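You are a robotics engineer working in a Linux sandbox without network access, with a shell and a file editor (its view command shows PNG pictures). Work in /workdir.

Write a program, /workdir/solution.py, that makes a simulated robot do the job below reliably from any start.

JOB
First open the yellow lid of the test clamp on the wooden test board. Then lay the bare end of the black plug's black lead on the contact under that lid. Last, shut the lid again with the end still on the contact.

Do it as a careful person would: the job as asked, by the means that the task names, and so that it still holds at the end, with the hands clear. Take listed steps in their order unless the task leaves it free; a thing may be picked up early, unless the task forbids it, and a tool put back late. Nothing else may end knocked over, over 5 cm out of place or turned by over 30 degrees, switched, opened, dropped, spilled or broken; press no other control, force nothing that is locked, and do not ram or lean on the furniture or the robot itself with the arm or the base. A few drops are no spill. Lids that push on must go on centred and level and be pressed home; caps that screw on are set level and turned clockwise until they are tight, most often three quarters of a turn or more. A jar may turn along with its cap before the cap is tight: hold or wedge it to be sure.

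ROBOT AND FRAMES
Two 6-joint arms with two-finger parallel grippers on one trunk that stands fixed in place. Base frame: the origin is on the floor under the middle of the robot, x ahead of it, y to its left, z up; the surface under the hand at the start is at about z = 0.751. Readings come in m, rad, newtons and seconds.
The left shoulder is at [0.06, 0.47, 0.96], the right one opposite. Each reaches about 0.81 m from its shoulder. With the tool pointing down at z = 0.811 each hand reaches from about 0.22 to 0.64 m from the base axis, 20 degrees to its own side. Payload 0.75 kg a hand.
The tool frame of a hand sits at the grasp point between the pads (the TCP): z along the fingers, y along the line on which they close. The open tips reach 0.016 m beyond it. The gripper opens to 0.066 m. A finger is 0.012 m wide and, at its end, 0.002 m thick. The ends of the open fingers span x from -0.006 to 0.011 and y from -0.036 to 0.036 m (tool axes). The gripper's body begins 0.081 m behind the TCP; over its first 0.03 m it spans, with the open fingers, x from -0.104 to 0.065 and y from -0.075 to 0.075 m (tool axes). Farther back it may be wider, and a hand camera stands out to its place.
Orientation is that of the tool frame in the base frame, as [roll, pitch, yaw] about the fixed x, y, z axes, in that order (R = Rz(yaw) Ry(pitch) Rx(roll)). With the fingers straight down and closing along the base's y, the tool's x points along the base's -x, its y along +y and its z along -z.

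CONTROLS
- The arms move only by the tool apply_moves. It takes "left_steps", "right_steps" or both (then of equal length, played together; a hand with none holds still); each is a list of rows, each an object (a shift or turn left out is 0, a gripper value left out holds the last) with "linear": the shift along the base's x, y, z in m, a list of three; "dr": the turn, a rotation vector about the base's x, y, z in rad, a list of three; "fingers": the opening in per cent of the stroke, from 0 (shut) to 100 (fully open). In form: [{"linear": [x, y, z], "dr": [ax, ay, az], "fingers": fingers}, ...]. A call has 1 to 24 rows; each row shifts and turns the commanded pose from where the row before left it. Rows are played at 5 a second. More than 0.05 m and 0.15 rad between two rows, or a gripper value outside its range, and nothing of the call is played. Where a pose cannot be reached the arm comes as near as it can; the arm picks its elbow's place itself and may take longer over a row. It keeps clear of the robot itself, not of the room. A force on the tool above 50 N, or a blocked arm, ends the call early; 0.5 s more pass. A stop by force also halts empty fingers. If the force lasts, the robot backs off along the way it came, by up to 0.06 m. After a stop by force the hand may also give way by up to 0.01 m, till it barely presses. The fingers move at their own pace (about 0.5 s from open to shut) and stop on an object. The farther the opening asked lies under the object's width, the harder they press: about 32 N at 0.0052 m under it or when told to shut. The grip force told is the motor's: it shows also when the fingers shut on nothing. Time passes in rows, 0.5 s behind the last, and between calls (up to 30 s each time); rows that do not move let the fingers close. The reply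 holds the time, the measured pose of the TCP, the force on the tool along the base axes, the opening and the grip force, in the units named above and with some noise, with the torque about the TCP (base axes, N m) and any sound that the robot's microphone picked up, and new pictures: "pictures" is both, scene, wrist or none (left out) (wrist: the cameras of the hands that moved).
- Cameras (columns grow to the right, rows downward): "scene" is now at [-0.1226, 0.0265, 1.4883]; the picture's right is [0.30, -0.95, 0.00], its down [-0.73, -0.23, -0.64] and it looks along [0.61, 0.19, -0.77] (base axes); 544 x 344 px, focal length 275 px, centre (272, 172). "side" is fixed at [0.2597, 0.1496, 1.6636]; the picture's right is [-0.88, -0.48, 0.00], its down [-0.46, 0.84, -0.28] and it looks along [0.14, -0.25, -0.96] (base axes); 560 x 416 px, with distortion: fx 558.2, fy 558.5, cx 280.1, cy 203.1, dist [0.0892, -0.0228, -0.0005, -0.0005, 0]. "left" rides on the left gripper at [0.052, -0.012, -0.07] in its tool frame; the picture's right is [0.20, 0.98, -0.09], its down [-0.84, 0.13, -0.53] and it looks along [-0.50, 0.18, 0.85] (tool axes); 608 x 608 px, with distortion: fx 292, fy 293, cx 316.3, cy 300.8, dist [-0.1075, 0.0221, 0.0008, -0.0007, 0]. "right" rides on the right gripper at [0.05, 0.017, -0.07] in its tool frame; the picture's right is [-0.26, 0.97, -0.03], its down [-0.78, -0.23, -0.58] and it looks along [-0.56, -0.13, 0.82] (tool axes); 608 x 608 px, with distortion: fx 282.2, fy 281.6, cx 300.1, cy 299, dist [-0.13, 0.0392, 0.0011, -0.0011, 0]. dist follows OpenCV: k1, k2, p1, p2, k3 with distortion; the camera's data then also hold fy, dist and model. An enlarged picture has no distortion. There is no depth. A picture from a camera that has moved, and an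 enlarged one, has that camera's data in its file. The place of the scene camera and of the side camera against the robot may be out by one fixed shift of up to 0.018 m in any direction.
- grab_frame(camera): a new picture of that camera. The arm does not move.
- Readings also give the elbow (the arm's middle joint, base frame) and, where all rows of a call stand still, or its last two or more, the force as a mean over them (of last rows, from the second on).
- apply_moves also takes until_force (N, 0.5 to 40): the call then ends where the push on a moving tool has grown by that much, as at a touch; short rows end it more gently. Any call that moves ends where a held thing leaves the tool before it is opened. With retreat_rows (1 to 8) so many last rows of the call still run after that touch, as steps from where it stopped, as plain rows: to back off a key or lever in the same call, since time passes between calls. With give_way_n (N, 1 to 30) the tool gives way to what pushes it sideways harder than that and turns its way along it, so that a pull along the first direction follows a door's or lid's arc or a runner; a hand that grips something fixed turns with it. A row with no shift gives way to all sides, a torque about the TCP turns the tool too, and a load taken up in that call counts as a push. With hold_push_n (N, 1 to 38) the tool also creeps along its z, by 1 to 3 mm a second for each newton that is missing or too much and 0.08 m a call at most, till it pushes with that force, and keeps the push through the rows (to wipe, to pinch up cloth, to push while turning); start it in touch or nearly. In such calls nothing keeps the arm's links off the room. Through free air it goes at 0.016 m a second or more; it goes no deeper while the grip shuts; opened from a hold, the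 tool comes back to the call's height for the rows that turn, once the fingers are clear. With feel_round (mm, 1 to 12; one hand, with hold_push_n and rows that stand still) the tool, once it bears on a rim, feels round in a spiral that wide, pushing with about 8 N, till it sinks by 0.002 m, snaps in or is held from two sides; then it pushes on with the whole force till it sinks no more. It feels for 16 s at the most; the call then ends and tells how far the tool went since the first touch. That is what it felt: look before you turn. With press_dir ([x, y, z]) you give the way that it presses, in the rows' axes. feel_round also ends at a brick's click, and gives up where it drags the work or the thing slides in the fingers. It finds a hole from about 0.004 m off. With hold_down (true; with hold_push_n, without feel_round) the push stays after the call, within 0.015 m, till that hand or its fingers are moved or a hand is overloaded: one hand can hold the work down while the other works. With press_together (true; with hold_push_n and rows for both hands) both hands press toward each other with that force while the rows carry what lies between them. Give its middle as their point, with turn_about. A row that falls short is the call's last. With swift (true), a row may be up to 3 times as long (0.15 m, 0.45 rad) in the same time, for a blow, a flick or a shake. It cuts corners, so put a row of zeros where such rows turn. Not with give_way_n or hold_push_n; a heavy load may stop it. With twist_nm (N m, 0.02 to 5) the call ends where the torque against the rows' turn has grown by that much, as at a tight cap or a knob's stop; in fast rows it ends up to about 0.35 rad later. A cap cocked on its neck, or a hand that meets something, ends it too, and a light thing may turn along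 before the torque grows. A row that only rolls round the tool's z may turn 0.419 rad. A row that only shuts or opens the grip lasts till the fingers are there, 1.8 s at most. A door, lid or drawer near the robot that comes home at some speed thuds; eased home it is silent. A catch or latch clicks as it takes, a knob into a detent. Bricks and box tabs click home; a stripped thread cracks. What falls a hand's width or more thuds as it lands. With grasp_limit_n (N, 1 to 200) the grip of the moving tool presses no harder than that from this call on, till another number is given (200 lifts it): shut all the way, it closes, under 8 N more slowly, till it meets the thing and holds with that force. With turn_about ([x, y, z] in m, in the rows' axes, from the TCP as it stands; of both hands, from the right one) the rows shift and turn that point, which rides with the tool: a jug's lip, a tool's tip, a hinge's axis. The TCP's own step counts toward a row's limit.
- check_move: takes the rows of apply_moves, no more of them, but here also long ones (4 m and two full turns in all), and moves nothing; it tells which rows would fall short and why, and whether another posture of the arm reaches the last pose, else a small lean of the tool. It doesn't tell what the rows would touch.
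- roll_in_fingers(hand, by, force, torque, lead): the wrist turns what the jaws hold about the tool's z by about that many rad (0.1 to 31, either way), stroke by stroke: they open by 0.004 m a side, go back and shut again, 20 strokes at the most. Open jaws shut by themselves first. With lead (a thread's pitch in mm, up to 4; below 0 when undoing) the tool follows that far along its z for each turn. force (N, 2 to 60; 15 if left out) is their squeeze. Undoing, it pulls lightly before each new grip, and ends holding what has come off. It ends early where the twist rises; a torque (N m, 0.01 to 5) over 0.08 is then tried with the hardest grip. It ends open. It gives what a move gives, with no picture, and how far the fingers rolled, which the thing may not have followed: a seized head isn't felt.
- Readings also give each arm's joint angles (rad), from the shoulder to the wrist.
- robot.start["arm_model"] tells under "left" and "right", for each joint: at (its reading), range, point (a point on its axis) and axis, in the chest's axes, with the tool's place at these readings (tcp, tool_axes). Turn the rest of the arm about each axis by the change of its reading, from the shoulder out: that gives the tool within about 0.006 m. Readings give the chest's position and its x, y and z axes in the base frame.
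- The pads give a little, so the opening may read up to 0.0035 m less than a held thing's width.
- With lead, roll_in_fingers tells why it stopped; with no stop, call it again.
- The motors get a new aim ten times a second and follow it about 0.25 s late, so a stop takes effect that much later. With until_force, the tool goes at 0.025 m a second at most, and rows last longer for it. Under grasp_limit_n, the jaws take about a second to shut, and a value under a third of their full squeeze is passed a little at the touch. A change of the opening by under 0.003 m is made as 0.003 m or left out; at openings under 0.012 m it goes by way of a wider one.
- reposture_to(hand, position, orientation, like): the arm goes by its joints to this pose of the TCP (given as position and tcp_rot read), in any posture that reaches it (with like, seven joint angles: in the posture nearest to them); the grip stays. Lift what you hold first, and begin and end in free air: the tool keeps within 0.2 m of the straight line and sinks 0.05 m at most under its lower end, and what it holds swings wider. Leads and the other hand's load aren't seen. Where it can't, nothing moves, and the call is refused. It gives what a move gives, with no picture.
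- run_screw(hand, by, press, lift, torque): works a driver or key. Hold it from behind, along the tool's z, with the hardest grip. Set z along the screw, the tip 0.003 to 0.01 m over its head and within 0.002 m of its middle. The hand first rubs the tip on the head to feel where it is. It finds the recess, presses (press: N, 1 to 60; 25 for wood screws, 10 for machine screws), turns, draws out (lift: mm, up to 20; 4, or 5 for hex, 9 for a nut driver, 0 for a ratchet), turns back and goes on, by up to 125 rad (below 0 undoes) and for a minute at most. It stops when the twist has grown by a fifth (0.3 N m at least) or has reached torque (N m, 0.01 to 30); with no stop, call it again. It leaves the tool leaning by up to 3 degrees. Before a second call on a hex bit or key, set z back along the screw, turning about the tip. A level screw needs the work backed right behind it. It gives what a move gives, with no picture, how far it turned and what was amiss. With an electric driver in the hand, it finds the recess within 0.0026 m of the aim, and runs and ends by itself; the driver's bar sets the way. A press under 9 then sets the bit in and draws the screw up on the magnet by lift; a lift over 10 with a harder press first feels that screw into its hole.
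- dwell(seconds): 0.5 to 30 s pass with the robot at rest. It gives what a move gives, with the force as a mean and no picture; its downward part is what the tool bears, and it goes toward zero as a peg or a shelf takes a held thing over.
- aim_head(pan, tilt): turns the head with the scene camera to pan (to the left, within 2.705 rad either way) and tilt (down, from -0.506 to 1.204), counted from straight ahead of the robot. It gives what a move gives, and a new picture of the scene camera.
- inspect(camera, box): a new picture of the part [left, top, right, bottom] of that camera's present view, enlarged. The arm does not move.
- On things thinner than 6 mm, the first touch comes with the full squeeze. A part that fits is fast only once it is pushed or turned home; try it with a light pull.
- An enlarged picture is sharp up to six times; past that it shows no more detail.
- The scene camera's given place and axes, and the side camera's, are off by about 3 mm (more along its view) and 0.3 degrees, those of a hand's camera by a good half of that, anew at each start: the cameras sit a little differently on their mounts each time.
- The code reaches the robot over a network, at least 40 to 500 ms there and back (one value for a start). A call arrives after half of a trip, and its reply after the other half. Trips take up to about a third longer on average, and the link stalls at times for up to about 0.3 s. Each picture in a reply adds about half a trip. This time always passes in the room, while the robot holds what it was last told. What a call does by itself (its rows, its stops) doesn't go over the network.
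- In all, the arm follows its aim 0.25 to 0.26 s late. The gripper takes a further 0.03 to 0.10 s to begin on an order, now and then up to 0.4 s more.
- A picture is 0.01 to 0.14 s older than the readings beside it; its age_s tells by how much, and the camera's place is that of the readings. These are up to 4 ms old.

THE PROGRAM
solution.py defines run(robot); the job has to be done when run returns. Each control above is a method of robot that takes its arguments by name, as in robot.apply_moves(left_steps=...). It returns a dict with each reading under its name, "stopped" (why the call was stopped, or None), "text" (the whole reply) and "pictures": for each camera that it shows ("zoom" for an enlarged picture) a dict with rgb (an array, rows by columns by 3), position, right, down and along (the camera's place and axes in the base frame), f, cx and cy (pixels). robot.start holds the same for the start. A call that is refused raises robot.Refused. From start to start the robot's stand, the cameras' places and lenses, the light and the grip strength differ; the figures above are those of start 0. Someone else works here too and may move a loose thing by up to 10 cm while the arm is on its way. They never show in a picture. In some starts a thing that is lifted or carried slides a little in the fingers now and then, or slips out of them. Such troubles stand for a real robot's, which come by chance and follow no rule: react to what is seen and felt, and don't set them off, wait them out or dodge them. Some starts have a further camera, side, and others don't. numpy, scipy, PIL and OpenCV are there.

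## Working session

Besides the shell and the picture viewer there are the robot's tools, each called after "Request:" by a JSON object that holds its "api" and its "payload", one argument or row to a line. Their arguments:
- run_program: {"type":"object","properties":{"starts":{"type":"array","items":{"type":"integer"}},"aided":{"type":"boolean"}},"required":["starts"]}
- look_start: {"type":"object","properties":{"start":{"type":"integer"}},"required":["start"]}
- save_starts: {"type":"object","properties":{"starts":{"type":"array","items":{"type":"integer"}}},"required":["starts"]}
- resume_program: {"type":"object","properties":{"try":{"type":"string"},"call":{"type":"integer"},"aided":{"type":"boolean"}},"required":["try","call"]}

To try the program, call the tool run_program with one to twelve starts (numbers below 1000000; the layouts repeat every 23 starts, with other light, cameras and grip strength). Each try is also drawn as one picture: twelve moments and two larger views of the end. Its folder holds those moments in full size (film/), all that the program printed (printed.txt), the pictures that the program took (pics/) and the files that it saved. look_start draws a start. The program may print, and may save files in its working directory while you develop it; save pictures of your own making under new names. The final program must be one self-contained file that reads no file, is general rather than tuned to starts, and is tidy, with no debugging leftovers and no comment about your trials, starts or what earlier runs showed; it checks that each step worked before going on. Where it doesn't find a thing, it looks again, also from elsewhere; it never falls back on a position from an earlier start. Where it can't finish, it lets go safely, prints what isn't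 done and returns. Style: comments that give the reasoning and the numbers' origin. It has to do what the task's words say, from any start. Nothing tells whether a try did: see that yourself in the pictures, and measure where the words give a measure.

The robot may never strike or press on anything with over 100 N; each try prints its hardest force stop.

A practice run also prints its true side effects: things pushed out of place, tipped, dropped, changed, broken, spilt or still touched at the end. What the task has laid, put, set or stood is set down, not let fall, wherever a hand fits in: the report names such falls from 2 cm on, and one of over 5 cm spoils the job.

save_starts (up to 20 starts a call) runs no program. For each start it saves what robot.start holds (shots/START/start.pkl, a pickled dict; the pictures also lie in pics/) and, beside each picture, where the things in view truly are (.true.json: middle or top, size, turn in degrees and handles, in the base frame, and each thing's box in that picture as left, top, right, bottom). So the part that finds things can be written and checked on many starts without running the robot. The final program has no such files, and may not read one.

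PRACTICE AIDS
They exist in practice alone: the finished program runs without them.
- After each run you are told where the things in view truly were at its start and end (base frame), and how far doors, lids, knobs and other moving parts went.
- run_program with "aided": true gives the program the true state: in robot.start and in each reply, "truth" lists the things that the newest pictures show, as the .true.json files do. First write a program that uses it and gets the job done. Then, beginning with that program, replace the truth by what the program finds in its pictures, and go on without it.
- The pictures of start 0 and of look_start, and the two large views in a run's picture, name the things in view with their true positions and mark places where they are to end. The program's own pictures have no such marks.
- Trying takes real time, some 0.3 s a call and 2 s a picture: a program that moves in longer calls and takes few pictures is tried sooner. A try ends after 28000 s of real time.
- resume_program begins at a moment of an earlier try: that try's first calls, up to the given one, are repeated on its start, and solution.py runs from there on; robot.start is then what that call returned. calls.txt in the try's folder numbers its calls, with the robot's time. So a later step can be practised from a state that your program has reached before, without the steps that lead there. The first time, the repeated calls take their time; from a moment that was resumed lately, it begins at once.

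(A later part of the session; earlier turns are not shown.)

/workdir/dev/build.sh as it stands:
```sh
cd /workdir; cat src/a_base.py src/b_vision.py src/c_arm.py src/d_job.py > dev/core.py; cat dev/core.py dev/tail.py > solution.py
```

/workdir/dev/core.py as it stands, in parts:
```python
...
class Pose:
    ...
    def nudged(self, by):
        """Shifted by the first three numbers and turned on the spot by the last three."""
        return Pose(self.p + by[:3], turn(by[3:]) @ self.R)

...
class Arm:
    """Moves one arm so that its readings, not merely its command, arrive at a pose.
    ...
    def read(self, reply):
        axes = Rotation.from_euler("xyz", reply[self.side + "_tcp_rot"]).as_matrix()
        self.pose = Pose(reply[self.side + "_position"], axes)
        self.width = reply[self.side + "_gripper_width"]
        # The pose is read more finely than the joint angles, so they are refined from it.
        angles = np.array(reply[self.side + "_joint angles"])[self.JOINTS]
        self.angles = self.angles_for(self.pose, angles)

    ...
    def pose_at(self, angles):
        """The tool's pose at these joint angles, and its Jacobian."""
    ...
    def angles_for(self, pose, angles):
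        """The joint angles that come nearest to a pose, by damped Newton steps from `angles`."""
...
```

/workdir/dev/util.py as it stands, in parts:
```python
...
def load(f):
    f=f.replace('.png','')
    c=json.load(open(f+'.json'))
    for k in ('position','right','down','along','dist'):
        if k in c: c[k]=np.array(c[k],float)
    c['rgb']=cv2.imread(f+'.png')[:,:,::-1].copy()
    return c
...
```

```bash
cd /workdir && cat src/d_job.py
```

```text
# ---------------------------------------------------------------------------------- the job

def mm(x, y, z):
    return np.array([x, y, z]) * MM


def lean(yaw, pitch, roll=0):
    """Tool axes with the fingers `pitch` degrees off straight down, toward the heading `yaw`."""
    return about(Z, yaw) @ about(Y, -pitch) @ DOWN @ about(Z, roll)


TIPS = mm(2, 0, 16)          # between the fingers' ends, in the tool's frame
LET_GO = 22                  # per cent: 4 mm to each side of the 6 mm end, so it can't spring far


class Job:
    """The right hand does all three steps. Places are in the board's frame."""

    def __init__(self, robot):
        self.robot, self.arm = robot, Arm(robot, "right")
        self.board = Pose()                       # in the base frame, as the scene camera sees it
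        self.wide = self.reference = None         # the scene camera's whole view; one of the clamp
        self.lid = None                           # its opening in degrees
        self.offset, self.twist = np.zeros(3), np.eye(3)    # from the read to the true hand
        self.missed = None                        # where the hand camera didn't find the end
        self.bent = False                         # whether the end has its downward set
        self.laid = None                          # the lead's course with its end on the contact
        self.done = 0                             # how many of the three steps hold

    # ------------------------------------------------------------------------------ looking

    def enlarge(self, points):
        """An enlarged view of these points by the scene camera."""
        wide = View(self.wide, self.board.inverse())
        pixels = wide.project(points)
        low = np.maximum(pixels.min(0), 0)
        high = np.minimum(pixels.max(0) + 1, wide.rgb.shape[1::-1])
        reply = self.robot.inspect(camera="scene", box=[int(edge) for edge in (*low, *high)])
        return View(reply["pictures"]["zoom"], self.board.inverse())

    def find_board(self):
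        """Find the yellow patch that has the board's screws round it, turning the head if need be.
        The head then stays put, so the scene camera's errors are the same in all later views."""
        for pan, tilt in ((-0.1, 0.88), (0.25, 0.95), (-0.45, 0.95), (0.0, 0.7)):
            self.wide = self.robot.aim_head(pan=pan, tilt=tilt)["pictures"]["scene"]
            for spot in yellow_spots(View(self.wide)):
                self.board = Pose()
                whole = self.enlarge(spot + corners([mm(-150, -90, -30), mm(150, 370, -30)]))
                rough, camera = place_board(whole, spot), whole.pose
                if rough is None:
                    continue
                self.board, whole.pose = rough, rough.inverse() @ camera
                nudge = refine_board([whole, self.enlarge(corners(BOARD + [[-0.02], [0.02]]))])
                if nudge is not None:
                    self.board = camera @ whole.pose.nudged(nudge).inverse()
                    return
        raise Trouble("The test board isn't in sight.")

    def look_at_clamp(self):
        self.reference = self.enlarge(corners([mm(-150, -200, 10), mm(135, 170, 10)]))
        self.lid, contrast = lid_angle(self.reference)
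        if contrast < 0.06:                       # the lid's true outline gives 0.15 or more
            raise Trouble("The yellow lid isn't in sight.")

    def find_end(self):
        """The frame of the lead's bare end, wherever it lies."""
        end = end_on_contact(self.reference)
        if end is not None:
            return end
        view = self.enlarge(corners(LEAD_AREA))
        lead = trace_lead(view)
        if lead is None:                          # look again from above, with the hand's camera
            self.move([mm(-20, -200, 200)], lean(10, 5))
            view = self.locate_hand()
            lead = trace_lead(view)
        if lead is None:
            raise Trouble("The black plug's lead isn't in sight.")
        near, toward = resting_place(view, lead[-1]), heading(lead[-1] - lead[-4])
        # On a black ground only the lead's length tells where it ends; that is good to 5 mm.
        return find_bare_end(view, near, toward) or Pose(near, about(Z, toward))

    def locate_hand(self):
        """Learn from the hand's camera where the hand truly is; returns that camera's view.
        The readings' error changes with the wrist's posture, so each new lean needs this."""
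        for _ in range(3):
            picture = self.robot.grab_frame(camera="right")["pictures"]["right"]
            view = View(picture, self.arm.pose.inverse())
            mount, view.pose = view.pose, self.hand() @ view.pose
            # Up to 20 patches agree by chance, and mostly over 100 on the true pose.
            if locate_camera(view, self.reference, self.lid) >= 35:
                true, read = view.pose @ mount.inverse(), self.board.inverse() @ self.arm.pose
                self.offset, self.twist = true.p - read.p, read.R.T @ true.R
                return view
            hand = self.hand()                    # from farther back, more of the board shows
            self.move([hand(TIPS - mm(0, 0, 35)) + mm(0, 0, 10)], hand.R)
        raise Trouble("The hand's camera doesn't recognise the place.")

    # ------------------------------------------------------------------------------ moving

    def hand(self):
        read = self.board.inverse() @ self.arm.pose
        return Pose(read.p + self.offset, read.R @ self.twist)

    def reading_for(self, point, axes, tip=TIPS):
        """What the arm reads when the point `tip` of the tool truly is at `point`."""
        pose = Pose(point, axes) @ Pose(-tip)
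        return self.board @ Pose(pose.p - self.offset, pose.R @ self.twist.T)

    def move(self, points, axes, tip=TIPS, stride=0.02, touching=False):
        """Take `tip` through the points; returns how far it ends off the last of them."""
        self.arm.follow([self.reading_for(point, axes, tip) for point in points], stride, touching)
        return self.hand()(tip) - points[-1]

    def settle(self, point, axes, tip=TIPS):
        """Go to a point as exactly as the joints' friction allows, which is about 2 mm."""
        for _ in range(3):
            off = np.linalg.norm(self.move([point], axes, tip, stride=0.01))
            if off < 2.5 * MM:
                break
        if off > 8 * MM:
            raise Trouble("The hand doesn't get to where it is sent.")

    def touch_down(self, point, axes):
        """Lower the fingers onto the surface at `point`. Friction swamps the force readings, so
        the touch is told by the hand staying 3 mm above its aim, which takes a few newtons."""
        for height in range(7, -15, -3):
            off = self.move([point + mm(0, 0, height)], axes, stride=0.004, touching=True)
            if height < 3 and off[2] > 3 * MM:
                return

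    def holding(self):
        """The end reads 5 mm between the fingers, and the lead behind it 3 mm."""
        return 2 * MM < self.arm.width < 9 * MM

    def carry(self, point, axes):
        self.move([point], axes, stride=0.01)
        if not self.holding():
            raise Trouble("The lead has slipped out of the fingers.")

    def withdraw(self):
        """Set down what is held, back out along the fingers, and clear the scene camera's view."""
        if self.holding():
            self.touch_down(ground_under(self.hand()(TIPS)), self.hand().R)
            self.arm.grip(LET_GO)
        hand = self.hand()
        back = hand(TIPS - mm(0, 0, 45))
        self.move([back], hand.R, stride=0.01)
        self.move([back + mm(-20, -40, 70)], hand.R)
        self.move([mm(-60, -300, 330)], lean(30, 10), stride=0.03)
        self.arm.grip(100)

    # ------------------------------------------------------------------------------ the steps

    def open_lid(self):
        """Hook the lower of the two open fingers under the tab and lead it round the hinge."""
        # Leaning 50 degrees, the finger fits under the tab and the hand clears the board.
        axes, tip = lean(20, 50, -90), mm(2, 33, 16)
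        self.move([mm(-140, -20, 130)], axes, tip)
        self.move([mm(-130, 0, 90)], axes, tip)
        self.locate_hand()
        # 10 mm in from the tab's end, halfway between it and the board.
        under = lid_pose(self.lid)(mm(-87, 0, 27))
        self.settle(under + mm(-30, 0, 8), axes, tip)
        self.locate_hand()
        self.settle(under + mm(-20, 0, 0), axes, tip)
        self.move([under], axes, tip, stride=0.005, touching=True)
        # The lid runs up to 4 degrees ahead of the finger and must not be driven into its stop.
        arc = [lid_pose(angle)(mm(-87, 0, 37)) for angle in np.linspace(self.lid, LID_OPEN - 4, 18)]
        self.move(arc, axes, tip, stride=0.006, touching=True)

    def lid_is_open(self):
        return self.lid >= 82                     # less would leave the hand too little room

    def pick_up(self, end):
        """Take the lead by the stiff sleeve just behind the copper."""
        # At 38 degrees the hand's camera still clears the table, and bringing the hand upright
        # later points the end down.
        axes = lean(heading(end.R[:, 0]), 38)
        self.move([end(mm(-20, 0, 110))], axes)
        self.locate_hand()
        self.settle(end(mm(-6, 0, 45)), axes)
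        view = self.locate_hand()
        # Someone may have moved the lead meanwhile. If the scene camera has found it at the same
        # place twice, or it lies on the clamp where it hardly shows, that view is trusted.
        seen = find_bare_end(view, end.p, heading(end.R[:, 0]))
        again = self.missed is not None and np.linalg.norm(self.missed - end.p) < 8 * MM
        on_clamp = inset(end.p, CLAMP_BASE) > -10 * MM
        if seen is None and not (again or on_clamp):
            self.missed = end.p
            raise Trouble("The bare end isn't where it was.")
        spot = ground_under((end if on_clamp else seen or end)(mm(-6, 0, 0)))
        self.arm.grip(35)                         # 8 mm of room on each side of the sleeve
        self.settle(spot + mm(0, 0, 18), axes)
        self.touch_down(spot, axes)
        self.arm.grip(0)
        if not self.holding():
            raise Trouble("The fingers have missed the lead.")

    def lay_end(self):
        """Carry the end to the contact, low and with the plug trailing, and set it down there."""
        self.pick_up(self.find_end())
        hand = self.hand()
        self.carry(hand(TIPS) * [1, 1, 0] + mm(-8, -12, 50), hand.R)
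        if not self.bent:
            # The stiff lead climbs 26 mm to the clamp, so its end would stick up off the contact.
            # Bent down by about 50 degrees, it keeps just enough of a set to lie flat. This is
            # done in front of the board, where the hand's bracket clears the bulb and the lid.
            place = mm(-95, -115, 50)
            pitch = next((pitch for pitch in range(-10, 20, 3)
                          if self.arm.reaches(self.reading_for(place, lean(70, pitch)))), 20)
            self.carry(place, lean(70, pitch))
            self.bent = True
        # Heading 50 degrees, the lead keeps its own curve and doesn't spring aside when let go.
        # It passes 11 mm from the post, and the copper comes to lie on the contact's middle.
        axes, spot = lean(50, 22), mm(-63, -7, 27)
        self.carry(spot + mm(-10, -18, 33), axes)
        self.locate_hand()
        self.settle(spot + mm(0, 0, 18), axes)
        self.touch_down(spot, axes)
        self.arm.grip(LET_GO)

    def end_is_laid(self):
        """Whether all of the copper is well inside the contact and the lead clears the post."""
        view = self.enlarge(corners(CLAMP_BASE + [[-0.02], [0.02]]))
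        end = end_on_contact(view)
        if end is None:
            return False
        margin = min(inset(end.p, CONTACT), inset(end(BARE_LENGTH * X), CONTACT))
        post = end.inverse()(resting_place(view, POST + LEAD_RADIUS * Z))
        self.laid = trace_lead(self.enlarge(corners(LEAD_AREA)))
        return margin > 5 * MM and abs(post[1]) > 4 * MM

    def shut_lid(self):
        """Slide the open fingers over the lid from the side, lead it down and press it home."""
        # Leaning 45 degrees away from the bulb; the far finger's lowest corner does the pushing.
        axes, tip = lean(85, 45), mm(10, -33, 16)
        self.move([mm(0, -85, 130)], axes, tip)
        self.locate_hand()
        # The finger comes in 30 mm behind the lid and pushes 66 mm from the hinge.
        self.settle(lid_pose(self.lid)(mm(-66, -60, 72)), axes, tip)
        self.move([lid_pose(self.lid)(mm(-66, -15, 72))], axes, tip, stride=0.01)
        clicks = self.arm.clicks
        arc = [lid_pose(angle)(mm(-66, -15, 42)) for angle in np.linspace(self.lid, 8, 16)]
        self.move(arc, axes, tip, stride=0.006, touching=True)
        # The arm gives about 1 mm a newton, so the last depth is enough for the stiffest catch.
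        for depth in range(4, 37, 4):
            self.move([mm(-66, -15, 42 - depth)], axes, tip, stride=0.003, touching=True)
            if self.arm.clicks > clicks:
                break
        self.move([mm(-66, -15, 50)], axes, tip, stride=0.006, touching=True)

    def lid_is_shut(self):
        return self.lid <= 2                      # the angle is measured to about a degree

    def lead_has_stayed(self):
        """The shut lid hides the end; it is still in place if the rest of the lead is."""
        lead = trace_lead(self.enlarge(corners(LEAD_AREA)))
        if lead is None or self.laid is None:
            return False
        outside = [inset(point, CLAMP_BASE) < -25 * MM for point in self.laid]
        return np.linalg.norm(lead - self.laid, axis=1)[outside].max() < 10 * MM

    def attempt(self, step, worked, tries):
        """Do a step until a look from the scene camera shows that it has worked."""
        for _ in range(tries):
            try:
                step()
            except Trouble as trouble:
                print(trouble)
            self.withdraw()
            self.look_at_clamp()
            if worked():
                return True
        return False

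    def work(self):
        # Both hands first go up and outward, out of the scene camera's view of the table.
        Arm(self.robot, "left").follow([Pose([0.28, 0.36, 1.12], DOWN)], 0.04)
        self.arm.follow([Pose([0.3, -0.36, 1.12], DOWN)], 0.04)
        self.find_board()
        self.look_at_clamp()
        for _ in range(3):                        # a lead that jams the lid or moves is laid anew
            self.done = 0
            if not self.attempt(self.open_lid, self.lid_is_open, 4):
                raise Trouble("The lid doesn't open.")
            self.done = 1
            if not self.attempt(self.lay_end, self.end_is_laid, 8):
                raise Trouble("The bare end doesn't come to lie on the contact.")
            self.done = 2
            if self.attempt(self.shut_lid, self.lid_is_shut, 3) and self.lead_has_stayed():
                return
        raise Trouble("The lid doesn't shut with the lead in place.")


def run(robot):
    job = Job(robot)
    try:
        job.work()
        print("Done: the lid is shut, with the bare end on the contact under it.")
    except (Trouble, robot.Refused) as trouble:
        steps = ["opening the lid", "laying the bare end on the contact", "shutting the lid on it"]
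        print(f"{trouble} Not done: {', '.join(steps[job.done:])}.")
        if job.holding():
            job.arm.grip(LET_GO)
```

```bash
cd /workdir && cat src/b_vision.py
```

```text
# ---------------------------------------------------------------------------------- seeing

def yellowness(rgb):
    """About 0.6 to 0.8 on the lid, lit or shaded, and under 0.45 on wood."""
    return (rgb[..., :2].min(-1) - rgb[..., 2]) / (rgb.max(-1) + 15)


def ring_mean(image, inner, outer):
    """The mean over a ring round each cell; the radii are in cells."""
    distance = np.hypot(*(np.indices((2 * int(outer) + 1,) * 2) - int(outer)))
    ring = ((distance >= inner) & (distance <= outer)).astype(np.float32)
    return cv2.filter2D(image, -1, ring / ring.sum())


def yellow_spots(view):
    """Places within the arms' reach that show a yellow patch of the lid's size, best first."""
    plane = Map((0.2, 0.75), (-0.5, 0.5), TABLE_HEIGHT + LID_PLATE[1, 2], 3 * MM)
    rgb = view.colours(plane.points)
    yellow = yellowness(rgb) * np.sqrt(rgb[..., 0] / 255) * view.covers(plane.points)
    yellow = yellow.astype(np.float32)
    score = ring_mean(yellow, 0, 10) - ring_mean(yellow, 17, 22)
    return plane.point(peaks(score, 25, 4))


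def screw_score(view, plane):
    """High where a grey spot 8 mm across is ringed by even, warm-coloured wood."""
    rgb = view.colours(plane.points)
    warmth, mm = rgb[..., 0] - rgb[..., 2], MM / plane.cell
    wood = ring_mean(warmth, 6 * mm, 9 * mm)
    uneven = np.sqrt(np.maximum(ring_mean(warmth ** 2, 6 * mm, 9 * mm) - wood ** 2, 0))
    score = (wood - uneven - ring_mean(warmth, 0, 4 * mm)) / (np.abs(wood) + 15)
    return score * view.covers(plane.points)


def place_board(view, lid):
    """The board's rough frame from corner screws that go with a lid seen at `lid`, or None."""
    plane = Map((-0.3, 0.3), (-0.12, 0.4), TABLE_HEIGHT + BOARD_SCREWS[0, 2], MM,
                Pose(lid * [1, 1, 0]))
    score = screw_score(view, plane)
    cells = peaks(score, 9, 25)
    # As complex numbers, a turn and a change of scale (from the unknown height) are one factor.
    spots, worth = plane.point(cells) @ [1, 1j, 0], score[tuple(cells.T)]
    screws, middle = BOARD_SCREWS @ [1, 1j, 0], LID_PLATE.mean(0) @ [1, 1j, 0]
    best, frame = 0, None
    for first, second in ((0, 1), (0, 2), (1, 2)):
        for here in spots:
            for there in spots:
                factor = (there - here) / (screws[second] - screws[first])
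                origin = here - factor * screws[first]
                off_lid = abs(origin + factor * middle - lid @ [1, 1j, 0])
                if abs(abs(factor) - 1) > 0.08 or off_lid > 35 * MM:
                    continue
                fits = (np.abs(spots[:, None] - origin - factor * screws) < 4 * MM).any(1)
                # The breaker can hide one of the four screws.
                if fits.sum() >= 3 and worth[fits].sum() > best:
                    best = worth[fits].sum()
                    frame = Pose([origin.real, origin.imag, TABLE_HEIGHT],
                                 turn(Z * np.angle(factor)))
                    frame.p = view.pose.p + (frame.p - view.pose.p) / abs(factor)
    return frame


def refine_board(views):
    """The nudge of the scene camera that puts the board's screws where the views show them."""
    sightings = []
    for view in views:
        for screw in BOARD_SCREWS:
            plane = Map((-0.015, 0.015), (-0.015, 0.015), 0, 0.5 * MM, Pose(screw))
            score = screw_score(view, plane)[20:41, 20:41]
            for cell in peaks(score, 21, 1):
                if score[tuple(cell)] > 0.3:
                    sightings.append((view, screw,
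                                      view.project(plane.point(summit(score, cell) + 20))))
    if len({tuple(screw) for _, screw, _ in sightings}) < 3:
        return None

    def misfit(nudge):
        errors = [(view.project(screw, view.pose.nudged(nudge)) - pixel) / 0.5
                  for view, screw, pixel in sightings]
        # The board is level, and the camera's own tilt is known to 0.3 degrees.
        return np.r_[np.ravel(errors), nudge[3:5] / np.radians(0.3)]

    return least_squares(misfit, np.zeros(6), loss="soft_l1", x_scale=MM).x


def lid_angle(view):
    """The opening in degrees at which the lid's outline best encloses yellow, and how well."""
    yellow = yellowness(view.rgb)
    # Summed inside an outline, this band-passed picture gives the contrast across that outline.
    rim = blur(yellow, 1.0) - blur(yellow, 3.0)
    angles = np.arange(-6, LID_OPEN + 8, 0.5)
    scores = np.zeros(len(angles))
    for index, angle in enumerate(angles):
        inside = np.zeros(yellow.shape, np.uint8)
        for box in (LID_PLATE, LID_TAB):
            # Half a millimetre comes off all round for the rounded edges.
            points = lid_pose(angle)(corners(box + [[0.5 * MM], [-0.5 * MM]]))
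            outline = cv2.convexHull(np.round(view.project(points) * 16).astype(np.int32))
            cv2.fillConvexPoly(inside, outline, 1, shift=4)
        length = np.count_nonzero(inside - cv2.erode(inside, None))
        scores[index] = rim[inside > 0].sum() / max(length, 100)
    best = int(np.argmax(ndimage.gaussian_filter1d(scores, 1)))
    return angles[best], scores[best]


def detail(rgb):
    """Lettering and grain without the light and the colour cast, which differ between cameras."""
    level = np.log(rgb.mean(-1) + 20)
    return blur(level, 1.0) - blur(level, 5.0)


def match_patches(view, reference, lid, reach):
    """Look for patches of the scene camera's `reference` up to `reach` from where `view` should
    show them. Both are flattened onto the table, the board and the lid, so that they look alike.
    Returns the patches' places, their pixels in `view` and the quality of each match.
    """
    cell, half = 0.6 * MM, 16                     # 20 mm patches hold two or three letters
    margin = int(reach / cell)
    solids = [(box, Pose()) for box in (BOARD, CLAMP_BASE, TRUNKING, BULB)]
    solids += [(box, lid_pose(lid)) for box in (LID_PLATE, LID_TAB)]
    table = np.array([[-0.15, -0.3, 0], [0.2, 0.05, 0]])
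    tops = [(table, Pose(), 20), (np.minimum(BOARD, 0.2), Pose(), 9)]
    if lid < 30:
        tops.append((LID_PLATE, lid_pose(lid), 9))
    places, pixels, quality = [], [], []
    for box, frame, spacing in tops:
        edge = np.array([[-1], [1]]) * (margin + 4) * cell
        plane = Map(*(box[:, :2] + edge).T, box[1, 2], cell, frame)
        wanted, seen = detail(reference.colours(plane.points)), detail(view.colours(plane.points))
        # Only patches with detail in two directions fix a point.
        grain = cv2.cornerMinEigenVal(wanted, 2 * half - 7)
        border = margin + half
        cells = np.mgrid[border:plane.shape[0] - border:spacing,
                         border:plane.shape[1] - border:spacing].reshape(2, -1).T
        points = plane.point(cells)
        usable = grain[tuple(cells.T)] > 2e-5
        for camera in (view, reference):
            usable &= camera.covers(points)
            for solid in solids:
                usable &= ~camera.behind(points, *solid)
        for (row, column), point in zip(cells[usable], points[usable]):
            score = cv2.matchTemplate(
                seen[row - border:row + border + 1, column - border:column + border + 1],
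                wanted[row - half:row + half + 1, column - half:column + half + 1],
                cv2.TM_CCOEFF_NORMED)
            best = np.array(np.unravel_index(np.argmax(score), score.shape))
            if score.max() > 0.55 and 0 < best.min() and best.max() < 2 * margin:
                places.append(point)
                pixels.append(plane.point(summit(score, best) - margin + [row, column]))
                quality.append(score.max())
    return np.array(places), view.project(np.reshape(pixels, (-1, 3))), np.array(quality)


def locate_camera(view, reference, lid):
    """Correct a hand camera's pose in the board's frame; returns how many patches agree on it."""
    doubt = np.r_[[10 * MM] * 3, [np.radians(3)] * 3]       # how far off the readings may be
    chance = np.random.default_rng(0)
    start, nudge = view.pose, np.zeros(6)
    for reach, tolerance in ((36 * MM, 5.0), (10 * MM, 2.5), (4 * MM, 1.5)):
        places, pixels, quality = match_patches(view, reference, lid, reach)
        if len(places) < 6:
            return 0

        def errors(scaled):
            return view.project(places, start.nudged(scaled * doubt)) - pixels

        # Fingers, glare and like letters give false matches: let triples of them vote first.
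        now = errors(nudge)
        slopes = np.stack([(errors(nudge + 0.01 * step) - now) / 0.01 for step in np.eye(6)], -1)
        best, agree = -1, None
        for _ in range(400):
            triple = chance.choice(len(places), 3, replace=False)
            slope = slopes[triple].reshape(6, 6)
            step = -np.linalg.solve(slope.T @ slope + np.eye(6), slope.T @ now[triple].ravel())
            near = np.linalg.norm(now + slopes @ step, axis=1) < tolerance
            if np.abs(nudge + step).max() < 4 and quality[near].sum() > best:
                best, agree = quality[near].sum(), near
        if agree is None:
            return 0
        nudge = least_squares(lambda scaled: np.r_[errors(scaled)[agree].ravel(), scaled],
                              nudge, loss="soft_l1").x
        view.pose = start.nudged(nudge * doubt)
    return int(agree.sum())


def lead_colours(view, plane):
    """Three maps, of which only differences count: they are logarithms, so the light drops out.

    The first is high on insulation, which is dark, and bluer than the brownish table even where
    it glints. Copper is bright (second) where it mirrors the light and red (third) elsewhere.
    """
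    red, green, blue = cv2.split(np.log(blur(view.colours(plane.points), 0.7) + 10))
    return cv2.merge([blue - 2 * red, red, 2 * (red - green)])


def follow_line(black, start):
    """The smooth path of the lead's length from the cell `start` that best keeps to a thin dark
    line, by a beam search on a map of 1 mm cells; returns its cells and their mean contrast."""
    def sample(places):
        return ndimage.map_coordinates(black, [places.real, places.imag], order=1, mode="nearest")

    step = 5
    bends = np.radians([-15, -5, 0, 5, 15])       # 15 degrees a step is a kink of 20 mm radius
    ways = np.exp(1j * np.radians(np.arange(0, 360, 5)))
    paths = (start @ [1, 1j] + PLUG_RADIUS / MM * ways)[:, None]
    worth = np.zeros(len(ways))
    for _ in range(round(LEAD_LENGTH / MM / step)):
        parent, bend = np.divmod(np.arange(len(ways) * len(bends)), len(bends))
        ways = ways[parent] * np.exp(1j * bends[bend])
        here = paths[parent, -1] + step * ways
        contrast = sample(here) - np.maximum(sample(here + 7j * ways), sample(here - 7j * ways))
        # Bending has a price, so the path runs straight on where it is black on black.
        worth = worth[parent] + np.clip(contrast, 0, 0.8) - 4 * bends[bend] ** 2
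        order = np.argsort(-worth)
        # Of the paths that have met in place and direction, only the best goes on.
        states = np.c_[here.real, here.imag, np.angle(ways, deg=True)][order].round()
        keep = order[np.sort(np.unique(states, axis=0, return_index=True)[1])[:1000]]
        paths, ways, worth = np.c_[paths[parent], here][keep], ways[keep], worth[keep]
    return np.c_[paths[0].real, paths[0].imag], worth[0] / paths.shape[1]


def trace_lead(view):
    """The black lead from its plug to about its bare end, as if flat on the table, or None."""
    plane = Map(*LEAD_AREA[:, :2].T, LEAD_RADIUS, MM)
    black = blur(lead_colours(view, plane)[..., 0], 1.0)
    # The plug is a dark spot with an even surround, unlike the corners of larger dark things.
    surround = ring_mean(black, 30, 38)
    uneven = np.sqrt(np.maximum(ring_mean(black ** 2, 30, 38) - surround ** 2, 0))
    spots = ring_mean(black, 0, 14) - surround - uneven
    spots *= view.covers(plane.points) & ~view.behind(plane.points, BOARD)
    best, lead = 0.4, None          # the lead's contrast is about 0.65, a chance path's 0.25
    for plug in peaks(spots - 0.3, 41, 3):
        cells, contrast = follow_line(black, plug)
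        if contrast > best:
            best, lead = contrast, plane.point(cells)
    return lead


def find_bare_end(view, near, toward):
    """Where the insulation meets the bare copper, as a frame whose x points to the tip.
    Looks round the point `near` for an end that heads roughly `toward`; None if none shows."""
    plane = Map((-0.04, 0.04), (-0.04, 0.04), 0, 0.5 * MM, Pose(near))
    maps = lead_colours(view, plane)
    middle = (np.array(plane.shape) - 1) / 2
    within = (np.linalg.norm(plane.points - near, axis=-1) < 14 * MM) & view.covers(plane.points)
    best, end = 0.25, None          # a bare end scores about 0.5, other parts of a lead 0.1
    for angle in toward + np.arange(-40, 41, 2):
        upright = cv2.warpAffine(maps, cv2.getRotationMatrix2D(middle, -angle, 1), plane.shape)
        # Six strips as large as the copper: behind and ahead, on the lead and 7 mm to each side.
        strips = cv2.blur(upright, (9, 33))
        behind, ahead = (np.array([np.roll(strips, (along, across), (0, 1))
                                   for across in (0, -14, 14)]) for along in (17, -17))
        insulation = np.maximum(behind[0] - behind[1:].max(0), 0)[..., 0]
        copper = np.maximum(ahead[0] - ahead[1:].max(0), 0)[..., 1:].max(-1)
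        score = np.sqrt(insulation * copper) * within
        if score.max() > best:
            offset = (np.unravel_index(np.argmax(score), score.shape) - middle) * plane.cell
            best, end = score.max(), Pose(near, about(Z, angle)) @ Pose([*offset, 0])
    return end


def end_on_contact(view):
    """Like find_bare_end for a lead on the contact, where copper hardly shows against copper:
    the place where the black bar that reaches in over the contact's rim stops."""
    plane = Map(*(CONTACT[:, :2] + [[2 * MM], [-2 * MM]]).T, CONTACT[1, 2], 0.5 * MM)
    # The first two maps add up to blue over red, which shadows on the contact leave unchanged.
    grey = lead_colours(view, plane)[..., :2].sum(-1)
    grey -= np.median(grey)
    mask = ndimage.binary_opening(grey > max(0.6 * grey.max(), 0.4), iterations=2)
    labels, count = ndimage.label(mask)
    if count == 0:
        return None
    mask = labels == np.argmax(np.bincount(labels[mask]))
    on_rim = mask & ~ndimage.binary_erosion(np.ones_like(mask))
    if not on_rim.any():
        return None
    entry = plane.points[on_rim].mean(0)
    offsets = plane.points[mask] - entry
    way = unit(offsets.mean(0))
    length = np.percentile(offsets @ way, 99)
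    if length < 8 * MM:                     # a shorter bar, as long as wide, shows no direction
        return None
    return Pose(resting_place(view, entry + length * way), about(Z, heading(way)))


def resting_place(view, point):
    """Where a piece of lead seen in line with `point` lies: on the first surface on that line."""
    line = point - view.pose.p
    for box in (CONTACT, CLAMP_BASE, BOARD, LEAD_AREA):
        place = point + line * (box[1, 2] + LEAD_RADIUS - point[2]) / line[2]
        if inset(place, box) > 0:
            break
    return place
```

```bash
cd /workdir && ls runs | tail -12 && cat dev/hook.py && cat dev/fitk.py && cat runs/011_start24/dbg.txt | cut -c1-200 | tail -40 && cat runs/011_start24/calls.txt | cut -c1-120 | tail -30
```

```text
009_start13
009_start14
009_start17
009_start18
010_start24
010_start26
010_start28
010_start34
010_start39
010_start43
011_start24
011_start26


def hook(spy):
    def work(self):
        Arm(self.robot, "left").follow([Pose([0.28, 0.36, 1.12], DOWN)], 0.04)
        self.arm.follow([Pose([0.3, -0.36, 1.12], DOWN)], 0.04)
        self.find_board();self.look_at_clamp()
        if self.lid<5: self.attempt(self.open_lid, self.lid_is_open, 1)
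        self.attempt(self.shut_lid, self.lid_is_shut, 1)
    Job.work=work
import sys,pickle;sys.path.insert(0,'dev')
from core import *
np.set_printoptions(suppress=True,linewidth=150)
class R: pass
for d in sys.argv[1:]:
    L=pickle.load(open(d+'/log.pkl','rb'));r=R();r.start=L[0][2];a=Arm(r,'right');c=a.pose;D=[]
    for i,(n,k,rep) in enumerate(L):
        if n!='apply_moves' or 'right_steps' not in k: continue
        if rep['stopped']: break
        for row in k['right_steps']: c=c.nudged(np.r_[row.get('linear',[0,0,0]),row.get('dr',[0,0,0])])
        a.read(rep)
        if 'right_mean force' not in rep: continue
        D.append((a.pose_at(a.angles)[1],a.angles-a.angles_for(c,a.angles),np.array(rep['right_mean force'])))
        if '24' in d and 52<i<64: print(i,(D[-1][1]*1000).round(1),D[-1][2].round(),rep['right_wrist_torque'],(D[-1][0][:3].T@D[-1][2]).round(1),D[-1][0][2].round(2))
    for name,M in (('full',lambda J:np.linalg.inv(J.T)[:3]),('pos',lambda J:np.linalg.pinv(J[:3].T))):
        A=np.vstack([np.c_[M(J)*e,M(J)[:,1:3]] for J,e,F in D]);b=np.concatenate([F for J,e,F in D])
        x=np.linalg.lstsq(A,b,rcond=None)[0];print(d,name,x.round(1),np.std(A@x-b).round(2),b.std().round(1))
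#6 lid_angle 15.0 0.21
#8 move [  0. -85. 130.] off [ -9.   -2.  -15.8] w66.0 F[-14 -10   2] lid 14.6 end [  68 -134    2] 20 0 rear 2
#9 locate_camera 301
#9 locate_hand [ 1.4 -0.1 13.4] [ 0.7 -3.8  4.4]
#10 move [-53. -60.  88.] off [-0.2 -2.1  0.2] w66.0 F[13 11 -3] lid 14.6 end [  68 -134    2] 20 0 rear 2
#11 move [-53. -15.  88.] off [0.3 1.1 0.9] w66.0 F[-13 -14   2] lid 14.6 end [  68 -134    2] 20 0 rear 2
#12 move [-64. -15.  51.] off [-0.5 -0.8  0.3] w66.0 F[4 2 4] lid 10.7 end [  68 -134    2] 20 0 rear 2
#13 move [-66. -15.  38.] off [ 0.4 -1.1  4. ] w65.5 F[ 1 -2  9] lid 2.4 end [  68 -134    2] 20 0 rear 2
#14 move [-66. -15.  34.] off [ 0.6 -1.   7.8] w65.5 F[-10 -14  13] lid 2.3 end [  68 -134    2] 20 0 rear 2
#15 move [-66. -15.  30.] off [ 1.6 -0.2 11.5] w64.8 F[-14 -20  17] lid 2.2 end [  68 -134    2] 20 0 rear 2
#16 move [-66. -15.  26.] off [ 2.7  1.3 15.3] w64.6 F[-16 -23  20] lid 2.1 end [  68 -134    2] 20 0 rear 2
#17 move [-66. -15.  22.] off [ 3.1  1.7 19.2] w64.3 F[-19 -26  24] lid 2.1 end [  68 -134    2] 20 0 rear 2
#18 move [-66. -15.  18.] off [ 4.   2.5 23.1] w64.1 F[-20 -28  26] lid 2.0 end [  68 -134    2] 20 0 rear 2
#19 move [-66. -15.  14.] off [ 4.4  3.  27. ] w63.8 F[-23 -32  29] lid 2.0 end [  68 -134    2] 20 0 rear 2
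#20 STOP stopped in row 2 (right hand): the force on the tool passed its limit at 50 N (the readings are from after the stop); the commanded pose is now the measured one
#21 move [-98. -35.  78.] off [4.1 0.4 4.5] w66.0 F[11 13 -8] lid 2.5 end [  68 -134    2] 20 0 rear 2
#22 move [-118.  -75.  148.] off [1.5 1.5 3.1] w66.0 F[12 11 -5] lid 2.5 end [  68 -134    2] 20 0 rear 2
#23 move [ -60. -300.  330.] off [ 3.4  5.6 -0.5] w66.0 F[-18  -8 -12] lid 2.5 end [  68 -134    2] 20 0 rear 2
#24 grip w66.0 F[-17  -8 -11] lid 2.5 end [  68 -134    2] 20 0 rear 2
#25 lid_angle 3.5 0.21
#25 lid_is_shut False lid 3.5 w66.0 F[-17  -8 -11] lid 2.5 end [  68 -134    2] 20 0 rear 2
#25 counts [301] Fmax 48
1 2.2 s apply_moves
2 5.0 s apply_moves
3 6.4 s aim_head
4 6.5 s inspect
5 6.9 s inspect
6 7.0 s inspect
7 12.7 s apply_moves
8 13.7 s apply_moves
9 13.7 s grab_frame
10 18.2 s apply_moves
11 20.4 s apply_moves
12 25.7 s apply_moves
13 27.6 s apply_moves
14 29.1 s apply_moves
15 30.4 s apply_moves
16 31.8 s apply_moves
17 33.2 s apply_moves
18 34.6 s apply_moves
19 36.0 s apply_moves
20 36.9 s apply_moves
21 39.1 s apply_moves
22 41.1 s apply_moves
23 44.9 s apply_moves
24 46.1 s apply_moves
25 46.2 s inspect
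```

```bash
cd /workdir && cat runs/010_start24/dbg.txt | cut -c1-170 | head -90
```

```text
#6 lid_angle 15.0 0.21
#8 move [-140.  -20.  130.] off [ -9.9  -1.9 -11.2] w66.0 F[ -5 -14   3] lid 14.6 end [  68 -134    2] 20 0 rear 2
#9 move [-130.    0.   90.] off [-3.  -1.8 -3.2] w66.0 F[ -7 -14   4] lid 14.6 end [  68 -134    2] 20 0 rear 2
#10 locate_camera 402
#10 locate_hand [-3.9 -6.6  4.5] [-2.1  0.   5.7]
#11 move [-115.    0.   58.] off [-0.9  0.7  0.6] w66.0 F[ -8 -13   6] lid 14.6 end [  68 -134    2] 20 0 rear 2
#12 locate_camera 339
#12 locate_hand [-2.6 -7.8  4.9] [-2.1  0.2  5.8]
#13 move [-105.    0.   50.] off [ 0.4 -0.6 -0.9] w66.0 F[ -8 -13   6] lid 14.6 end [  68 -134    2] 20 0 rear 2
#14 move [-85.   0.  50.] off [-0.1 -0.7 -0.6] w66.0 F[ -8 -16   5] lid 14.6 end [  68 -134    2] 20 0 rear 2
#16 move [ 16.   0. 116.] off [-0.6 -3.1 -5. ] w66.0 F[-14 -22   0] lid 95.2 end [  68 -134    2] 20 0 rear 2
#17 move [  4.  -6. 165.] off [ 1.2 -2.7 -6.9] w66.0 F[14 22 -5] lid 92.6 end [  68 -134    2] 20 0 rear 2
#18 move [-16. -46. 235.] off [ 0.8 -2.5  2.7] w66.0 F[11 19 -2] lid 92.6 end [  68 -134    2] 20 0 rear 2
#19 move [ -60. -300.  330.] off [  6.9 -12.    2.6] w66.0 F[ 0  1 -7] lid 92.6 end [  68 -134    2] 20 0 rear 2
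#20 grip w66.0 F[ 0  2 -8] lid 92.6 end [  68 -134    2] 20 0 rear 2
#21 lid_angle 91.5 0.24
#21 lid_is_open True lid 91.5 w66.0 F[ 0  2 -8] lid 92.6 end [  68 -134    2] 20 0 rear 2
#21 end_on_contact None
#22 follow_line [[142.0, 188.0], [255.0, 364.0]] 0.69
#22 follow_line [[435.0, 175.0], [660.0, 176.0]] 0.22
#22 find_bare_end [  65. -134.    2.] 17
#23 move [  46. -140.  112.] off [-5.9  1.  -3.1] w66.0 F[-7 -8  4] lid 92.6 end [  68 -134    2] 20 0 rear 2
#24 locate_camera 149
#24 locate_hand [-9.4 -2.2  7. ] [-1.8  0.7  6. ]
#25 move [  59. -136.   47.] off [-4.1 -1.8 -4.7] w66.0 F[-11  -8   5] lid 92.6 end [  68 -134    2] 20 0 rear 2
#26 move [  59. -136.   47.] off [-0.4 -1.2 -1.5] w66.0 F[-13 -12   4] lid 92.6 end [  68 -134    2] 20 0 rear 2
#27 locate_camera 135
#27 locate_hand [-9.3 -3.3  7.2] [-1.6  0.6  6.1]
#27 find_bare_end [  67. -134.    2.] 19
#28 grip w23.3 F[-9 -8  5] lid 92.6 end [  68 -134    2] 20 0 rear 2
#29 move [  61. -136.   18.] off [ 0.6 -0.6  1.1] w23.3 F[ -9 -10   6] lid 92.6 end [  68 -134    2] 20 0 rear 2
#30 move [  61. -136.    7.] off [0.1 1.  0.5] w23.3 F[-8 -8  7] lid 92.6 end [  68 -134    2] 20 0 rear 2
#31 move [  61. -136.    4.] off [-0.6  0.8 -0.1] w23.3 F[-10  -9   8] lid 92.6 end [  68 -134    2] 20 0 rear 2
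#32 move [  61. -136.    1.] off [-0.1  0.9  2. ] w23.0 F[-13 -12  10] lid 92.6 end [  68 -134    2] 20 0 rear 2
#33 move [  61. -136.   -2.] off [0.  1.3 4.9] w22.8 F[-19 -18  15] lid 92.6 end [  68 -134    2] 20 0 rear 2
#34 grip w5.5 F[-15 -12  12] lid 92.6 end [  66 -130    2] 21 0 rear 2
#35 move [  52. -143.   50.] off [-1.4  1.6 -2.3] w5.3 F[13 14 -9] lid 92.6 end [  57 -139   46] 21 0 rear 47
#36 move [ -95. -115.   50.] off [ 3.1 -4.8  3.7] w5.3 F[-16 -20   0] lid 92.6 end [ -94 -108   50] 77 47 rear 61
#37 move [-73. -25.  60.] off [-3.6 -1.1 -1.5] w5.3 F[16 19 -5] lid 92.6 end [-72 -17  60] 54 15 rear 64
#38 locate_camera 357
#38 locate_hand [-7.2  0.5  9.7] [-2.4 -1.3  5.4]
#39 move [-63.  -7.  45.] off [-0.5 -0.5  1.1] w5.3 F[-13 -19   2] lid 92.6 end [-62  -3  44] 52 17 rear 48
#40 move [-63.  -7.  34.] off [-1.1 -0.6  0.4] w5.3 F[ -9 -13   7] lid 92.6 end [-63  -2  33] 52 17 rear 37
#41 move [-63.  -7.  31.] off [-0.7  0.1  3.5] w5.3 F[-10 -14   8] lid 92.6 end [-62  -2  33] 51 17 rear 37
#42 move [-63.  -7.  28.] off [0.1 1.1 6.2] w5.3 F[-3 -5  9] lid 92.6 end [-60  -1  32] 51 16 rear 37
#43 grip w14.4 F[-14 -20   5] lid 92.6 end [-60   0  30] 49 3 rear 30
#44 move [-75. -20.  70.] off [-0.2  0.3 -1.2] w14.4 F[14 19 -6] lid 92.6 end [-60   0  30] 49 3 rear 30
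#45 move [-95. -60. 140.] off [3.4 0.5 3.4] w14.4 F[10 15 -3] lid 92.6 end [-60   0  30] 49 3 rear 30
#46 move [ -60. -300.  330.] off [ 4.8 -0.1  1.6] w14.4 F[-17  -8 -11] lid 92.6 end [-60   0  30] 49 3 rear 30
#47 grip w66.0 F[-16  -9 -11] lid 92.6 end [-60   0  30] 49 3 rear 30
#48 lid_angle 91.5 0.24
#49 end_on_contact [-62.  -2.  29.] 52
#50 follow_line [[111.0, 289.0], [125.0, 506.0]] 0.68
#50 follow_line [[435.0, 175.0], [660.0, 176.0]] 0.25
#50 end_is_laid True lid 91.5 w66.0 F[-16  -9 -11] lid 92.6 end [-60   0  30] 49 3 rear 30
#51 move [  0. -85. 130.] off [-8.  -3.3 -4.4] w66.0 F[-15 -11   1] lid 92.6 end [-60   0  30] 49 3 rear 30
#52 locate_camera 252
#52 locate_hand [ 0.2 -0.5 13.5] [ 1.4 -3.5  4.6]
#53 move [ 44. -60.  95.] off [ 0.2  1.6 -1.4] w66.0 F[-20 -16   2] lid 92.6 end [-60   0  30] 49 3 rear 30
#54 move [ 44. -15.  95.] off [-0.7  0.3 -1.3] w66.0 F[-23 -19   2] lid 92.6 end [-60   0  30] 49 3 rear 30
#56 move [-64. -15.  51.] off [ 1.5 -1.   2.3] w66.0 F[3 2 5] lid 13.2 end [-60   0  30] 49 3 rear 30
#57 move [-66. -15.  38.] off [ 0.6 -1.4  3.9] w66.0 F[3 2 6] lid 2.5 end [-60   0  30] 49 3 rear 29
#58 move [-66. -15.  34.] off [ 0.8 -1.3  7.6] w65.8 F[-7 -9 10] lid 2.4 end [-60   0  30] 49 3 rear 29
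#59 move [-66. -15.  30.] off [ 2.1 -0.3 11.6] w64.8 F[-16 -19  14] lid 2.3 end [-60   0  30] 49 3 rear 29
#60 move [-66. -15.  26.] off [ 3.3  1.3 15.4] w64.8 F[-12 -18  17] lid 2.2 end [-60   0  30] 49 3 rear 29
#61 move [-66. -15.  22.] off [ 3.6  1.5 19.2] w64.6 F[-16 -23  20] lid 2.2 end [-60   0  30] 49 3 rear 29
#62 move [-66. -15.  18.] off [ 4.2  2.3 22.9] w64.3 F[-16 -23  22] lid 2.1 end [-60   0  30] 49 3 rear 29
#63 move [-66. -15.  14.] off [ 4.5  2.6 26.8] w63.8 F[-23 -30  27] lid 2.0 end [-60   0  30] 49 3 rear 29
#64 STOP stopped in row 4 (right hand): the force on the tool passed its limit at 50 N (the readings are from after the stop); the commanded pose is now the measured one
#65 move [-96. -35.  78.] off [4.5 1.8 6.9] w66.0 F[12 12 -8] lid 2.5 end [-60   0  30] 49 3 rear 29
#66 move [-116.  -75.  148.] off [1.1 1.6 3.2] w66.0 F[11 12 -6] lid 2.5 end [-60   0  30] 49 3 rear 29
#67 move [ -60. -300.  330.] off [3.2 4.4 0.5] w66.0 F[-17  -8 -12] lid 2.5 end [-60   0  30] 49 3 rear 29
#68 grip w66.0 F[-18  -8 -11] lid 2.5 end [-60   0  30] 49 3 rear 29
#69 lid_angle 3.5 0.21
#69 lid_is_shut False lid 3.5 w66.0 F[-18  -8 -11] lid 2.5 end [-60   0  30] 49 3 rear 29
#70 move [  0. -85. 130.] off [ 3.3 -6.4  4.5] w66.0 F[-14 -12   2] lid 2.5 end [-60   0  30] 49 3 rear 29
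#71 locate_camera 296
#71 locate_hand [ 0.2 -0.1 13.7] [ 1.  -3.5  4.6]
#72 move [-63. -60.  76.] off [-1.7 -1.6  0.5] w66.0 F[3 2 6] lid 2.5 end [-60   0  30] 49 3 rear 29
#73 move [-63. -15.  76.] off [ 0.4  0.  -0.7] w66.0 F[ -8 -10   4] lid 2.5 end [-60   0  30] 49 3 rear 29
#75 move [-64. -15.  51.] off [ 0.4  0.1 -0.6] w66.0 F[-2 -1 -8] lid 2.5 end [-60   0  30] 49 3 rear 29
#76 move [-66. -15.  38.] off [ 1.2 -0.9  3.8] w65.8 F[ 3  0 10] lid 2.3 end [-60   0  30] 49 3 rear 29
#77 move [-66. -15.  34.] off [ 1.6 -0.7  7.7] w65.3 F[-4 -8 12] lid 2.3 end [-60   0  30] 49 3 rear 29
#78 move [-66. -15.  30.] off [ 2.2  0.3 11.6] w64.8 F[-19 -22  16] lid 2.2 end [-60   0  30] 49 3 rear 29
#79 move [-66. -15.  26.] off [ 3.8  1.7 15.3] w64.3 F[-19 -24  20] lid 2.2 end [-60   0  30] 49 3 rear 29
#80 move [-66. -15.  22.] off [ 4.1  2.  19.2] w64.3 F[-18 -25  22] lid 2.1 end [-60   0  30] 49 3 rear 29
#81 move [-66. -15.  18.] off [ 4.4  2.3 23.1] w64.1 F[-20 -30  26] lid 2.0 end [-60   0  30] 49 3 rear 29
#82 move [-66. -15.  14.] off [ 5.1  3.  26.9] w63.8 F[-22 -31  30] lid 2.0 end [-60   0  30] 49 3 rear 29
#83 STOP stopped in row 3 (right hand): the force on the tool passed its limit at 50 N (the readings are from after the stop); the commanded pose is now the measured one
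#84 move [-97. -35.  77.] off [-0.4 -1.1 -0.9] w66.0 F[13 13 -8] lid 2.5 end [-60   0  30] 49 3 rear 29
```

```bash
cd /workdir && cat > dev/fitk2.py <<'EOF'
import sys,pickle;sys.path.insert(0,'dev')
from core import *
import matplotlib;matplotlib.use('Agg')
import matplotlib.pyplot as plt
EOF
python -c "import matplotlib" 2>&1 | tail -1
cat > dev/fitk2.py <<'EOF'
import sys,pickle;sys.path.insert(0,'dev')
from core import *
np.set_printoptions(suppress=True,linewidth=170)
class R: pass
img=np.full((600,1200,3),255,np.uint8)
cols=[(0,0,255),(0,160,0),(255,0,0),(0,0,0),(200,0,200),(0,150,200)]
for di,d in enumerate(sys.argv[1:]):
    L=pickle.load(open(d+'/log.pkl','rb'));r=R();r.start=L[0][2];a=Arm(r,'right');c=a.pose;D=[]
    for i,(n,k,rep) in enumerate(L):
        if n!='apply_moves' or 'right_steps' not in k: continue
        if rep['stopped']: break
        for row in k['right_steps']: c=c.nudged(np.r_[row.get('linear',[0,0,0]),row.get('dr',[0,0,0])])
        a.read(rep)
        J=a.pose_at(a.angles)[1]
        D.append((a.angles-a.angles_for(c,a.angles),J.T@np.r_[rep['right_force'],rep['right_wrist_torque']]))
    D=np.array(D)
    print(d,[np.polyfit(D[:,0,j],D[:,1,j],1).round(1).tolist() for j in range(6)])
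    for j in range(6):
        sx=[8000,2000,6000,8000,8000,8000][j];sy=[20,8,20,40,40,100][j]
        ox,oy=200+400*(j%3),150+300*(j//3)
        cv2.line(img,(ox-190,oy),(ox+190,oy),(200,200,200));cv2.line(img,(ox,oy-140),(ox,oy+140),(200,200,200))
        for e,t in D[:,:,j]: cv2.circle(img,(int(ox+(e-(0.04 if j==1 else 0))*sx),int(oy-t*sy)),2,cols[di%6],-1)
cv2.imwrite('/tmp/m.png',img)
EOF
sh dev/build.sh; python dev/fitk2.py runs/010_start24 runs/010_start26 runs/010_start28 runs/010_start34 runs/010_start39 runs/010_start43
```

```text
ModuleNotFoundError: No module named 'matplotlib'
runs/010_start24 [[-27.8, -0.5], [93.3, -0.7], [39.2, 1.7], [7.4, -0.1], [5.2, 1.4], [0.0, 0.0]]
runs/010_start26 [[-3.8, -0.4], [69.1, -0.5], [66.5, 1.3], [3.8, -0.0], [-26.5, 1.2], [-0.7, -0.0]]
runs/010_start28 [[15.8, -0.1], [85.5, -0.4], [95.3, 0.8], [4.5, -0.1], [-2.9, 1.0], [-0.4, -0.0]]
runs/010_start34 [[8.9, -0.1], [91.3, -0.0], [115.2, -0.3], [0.6, 0.1], [8.7, 0.5], [0.4, -0.0]]
runs/010_start39 [[77.1, 0.3], [62.1, -0.1], [67.0, 1.3], [2.5, 0.1], [-22.2, 1.2], [-0.0, -0.0]]
runs/010_start43 [[-8.0, -0.1], [113.8, -0.1], [165.1, -1.6], [0.1, 0.1], [12.1, 0.2], [0.4, 0.0]]
```

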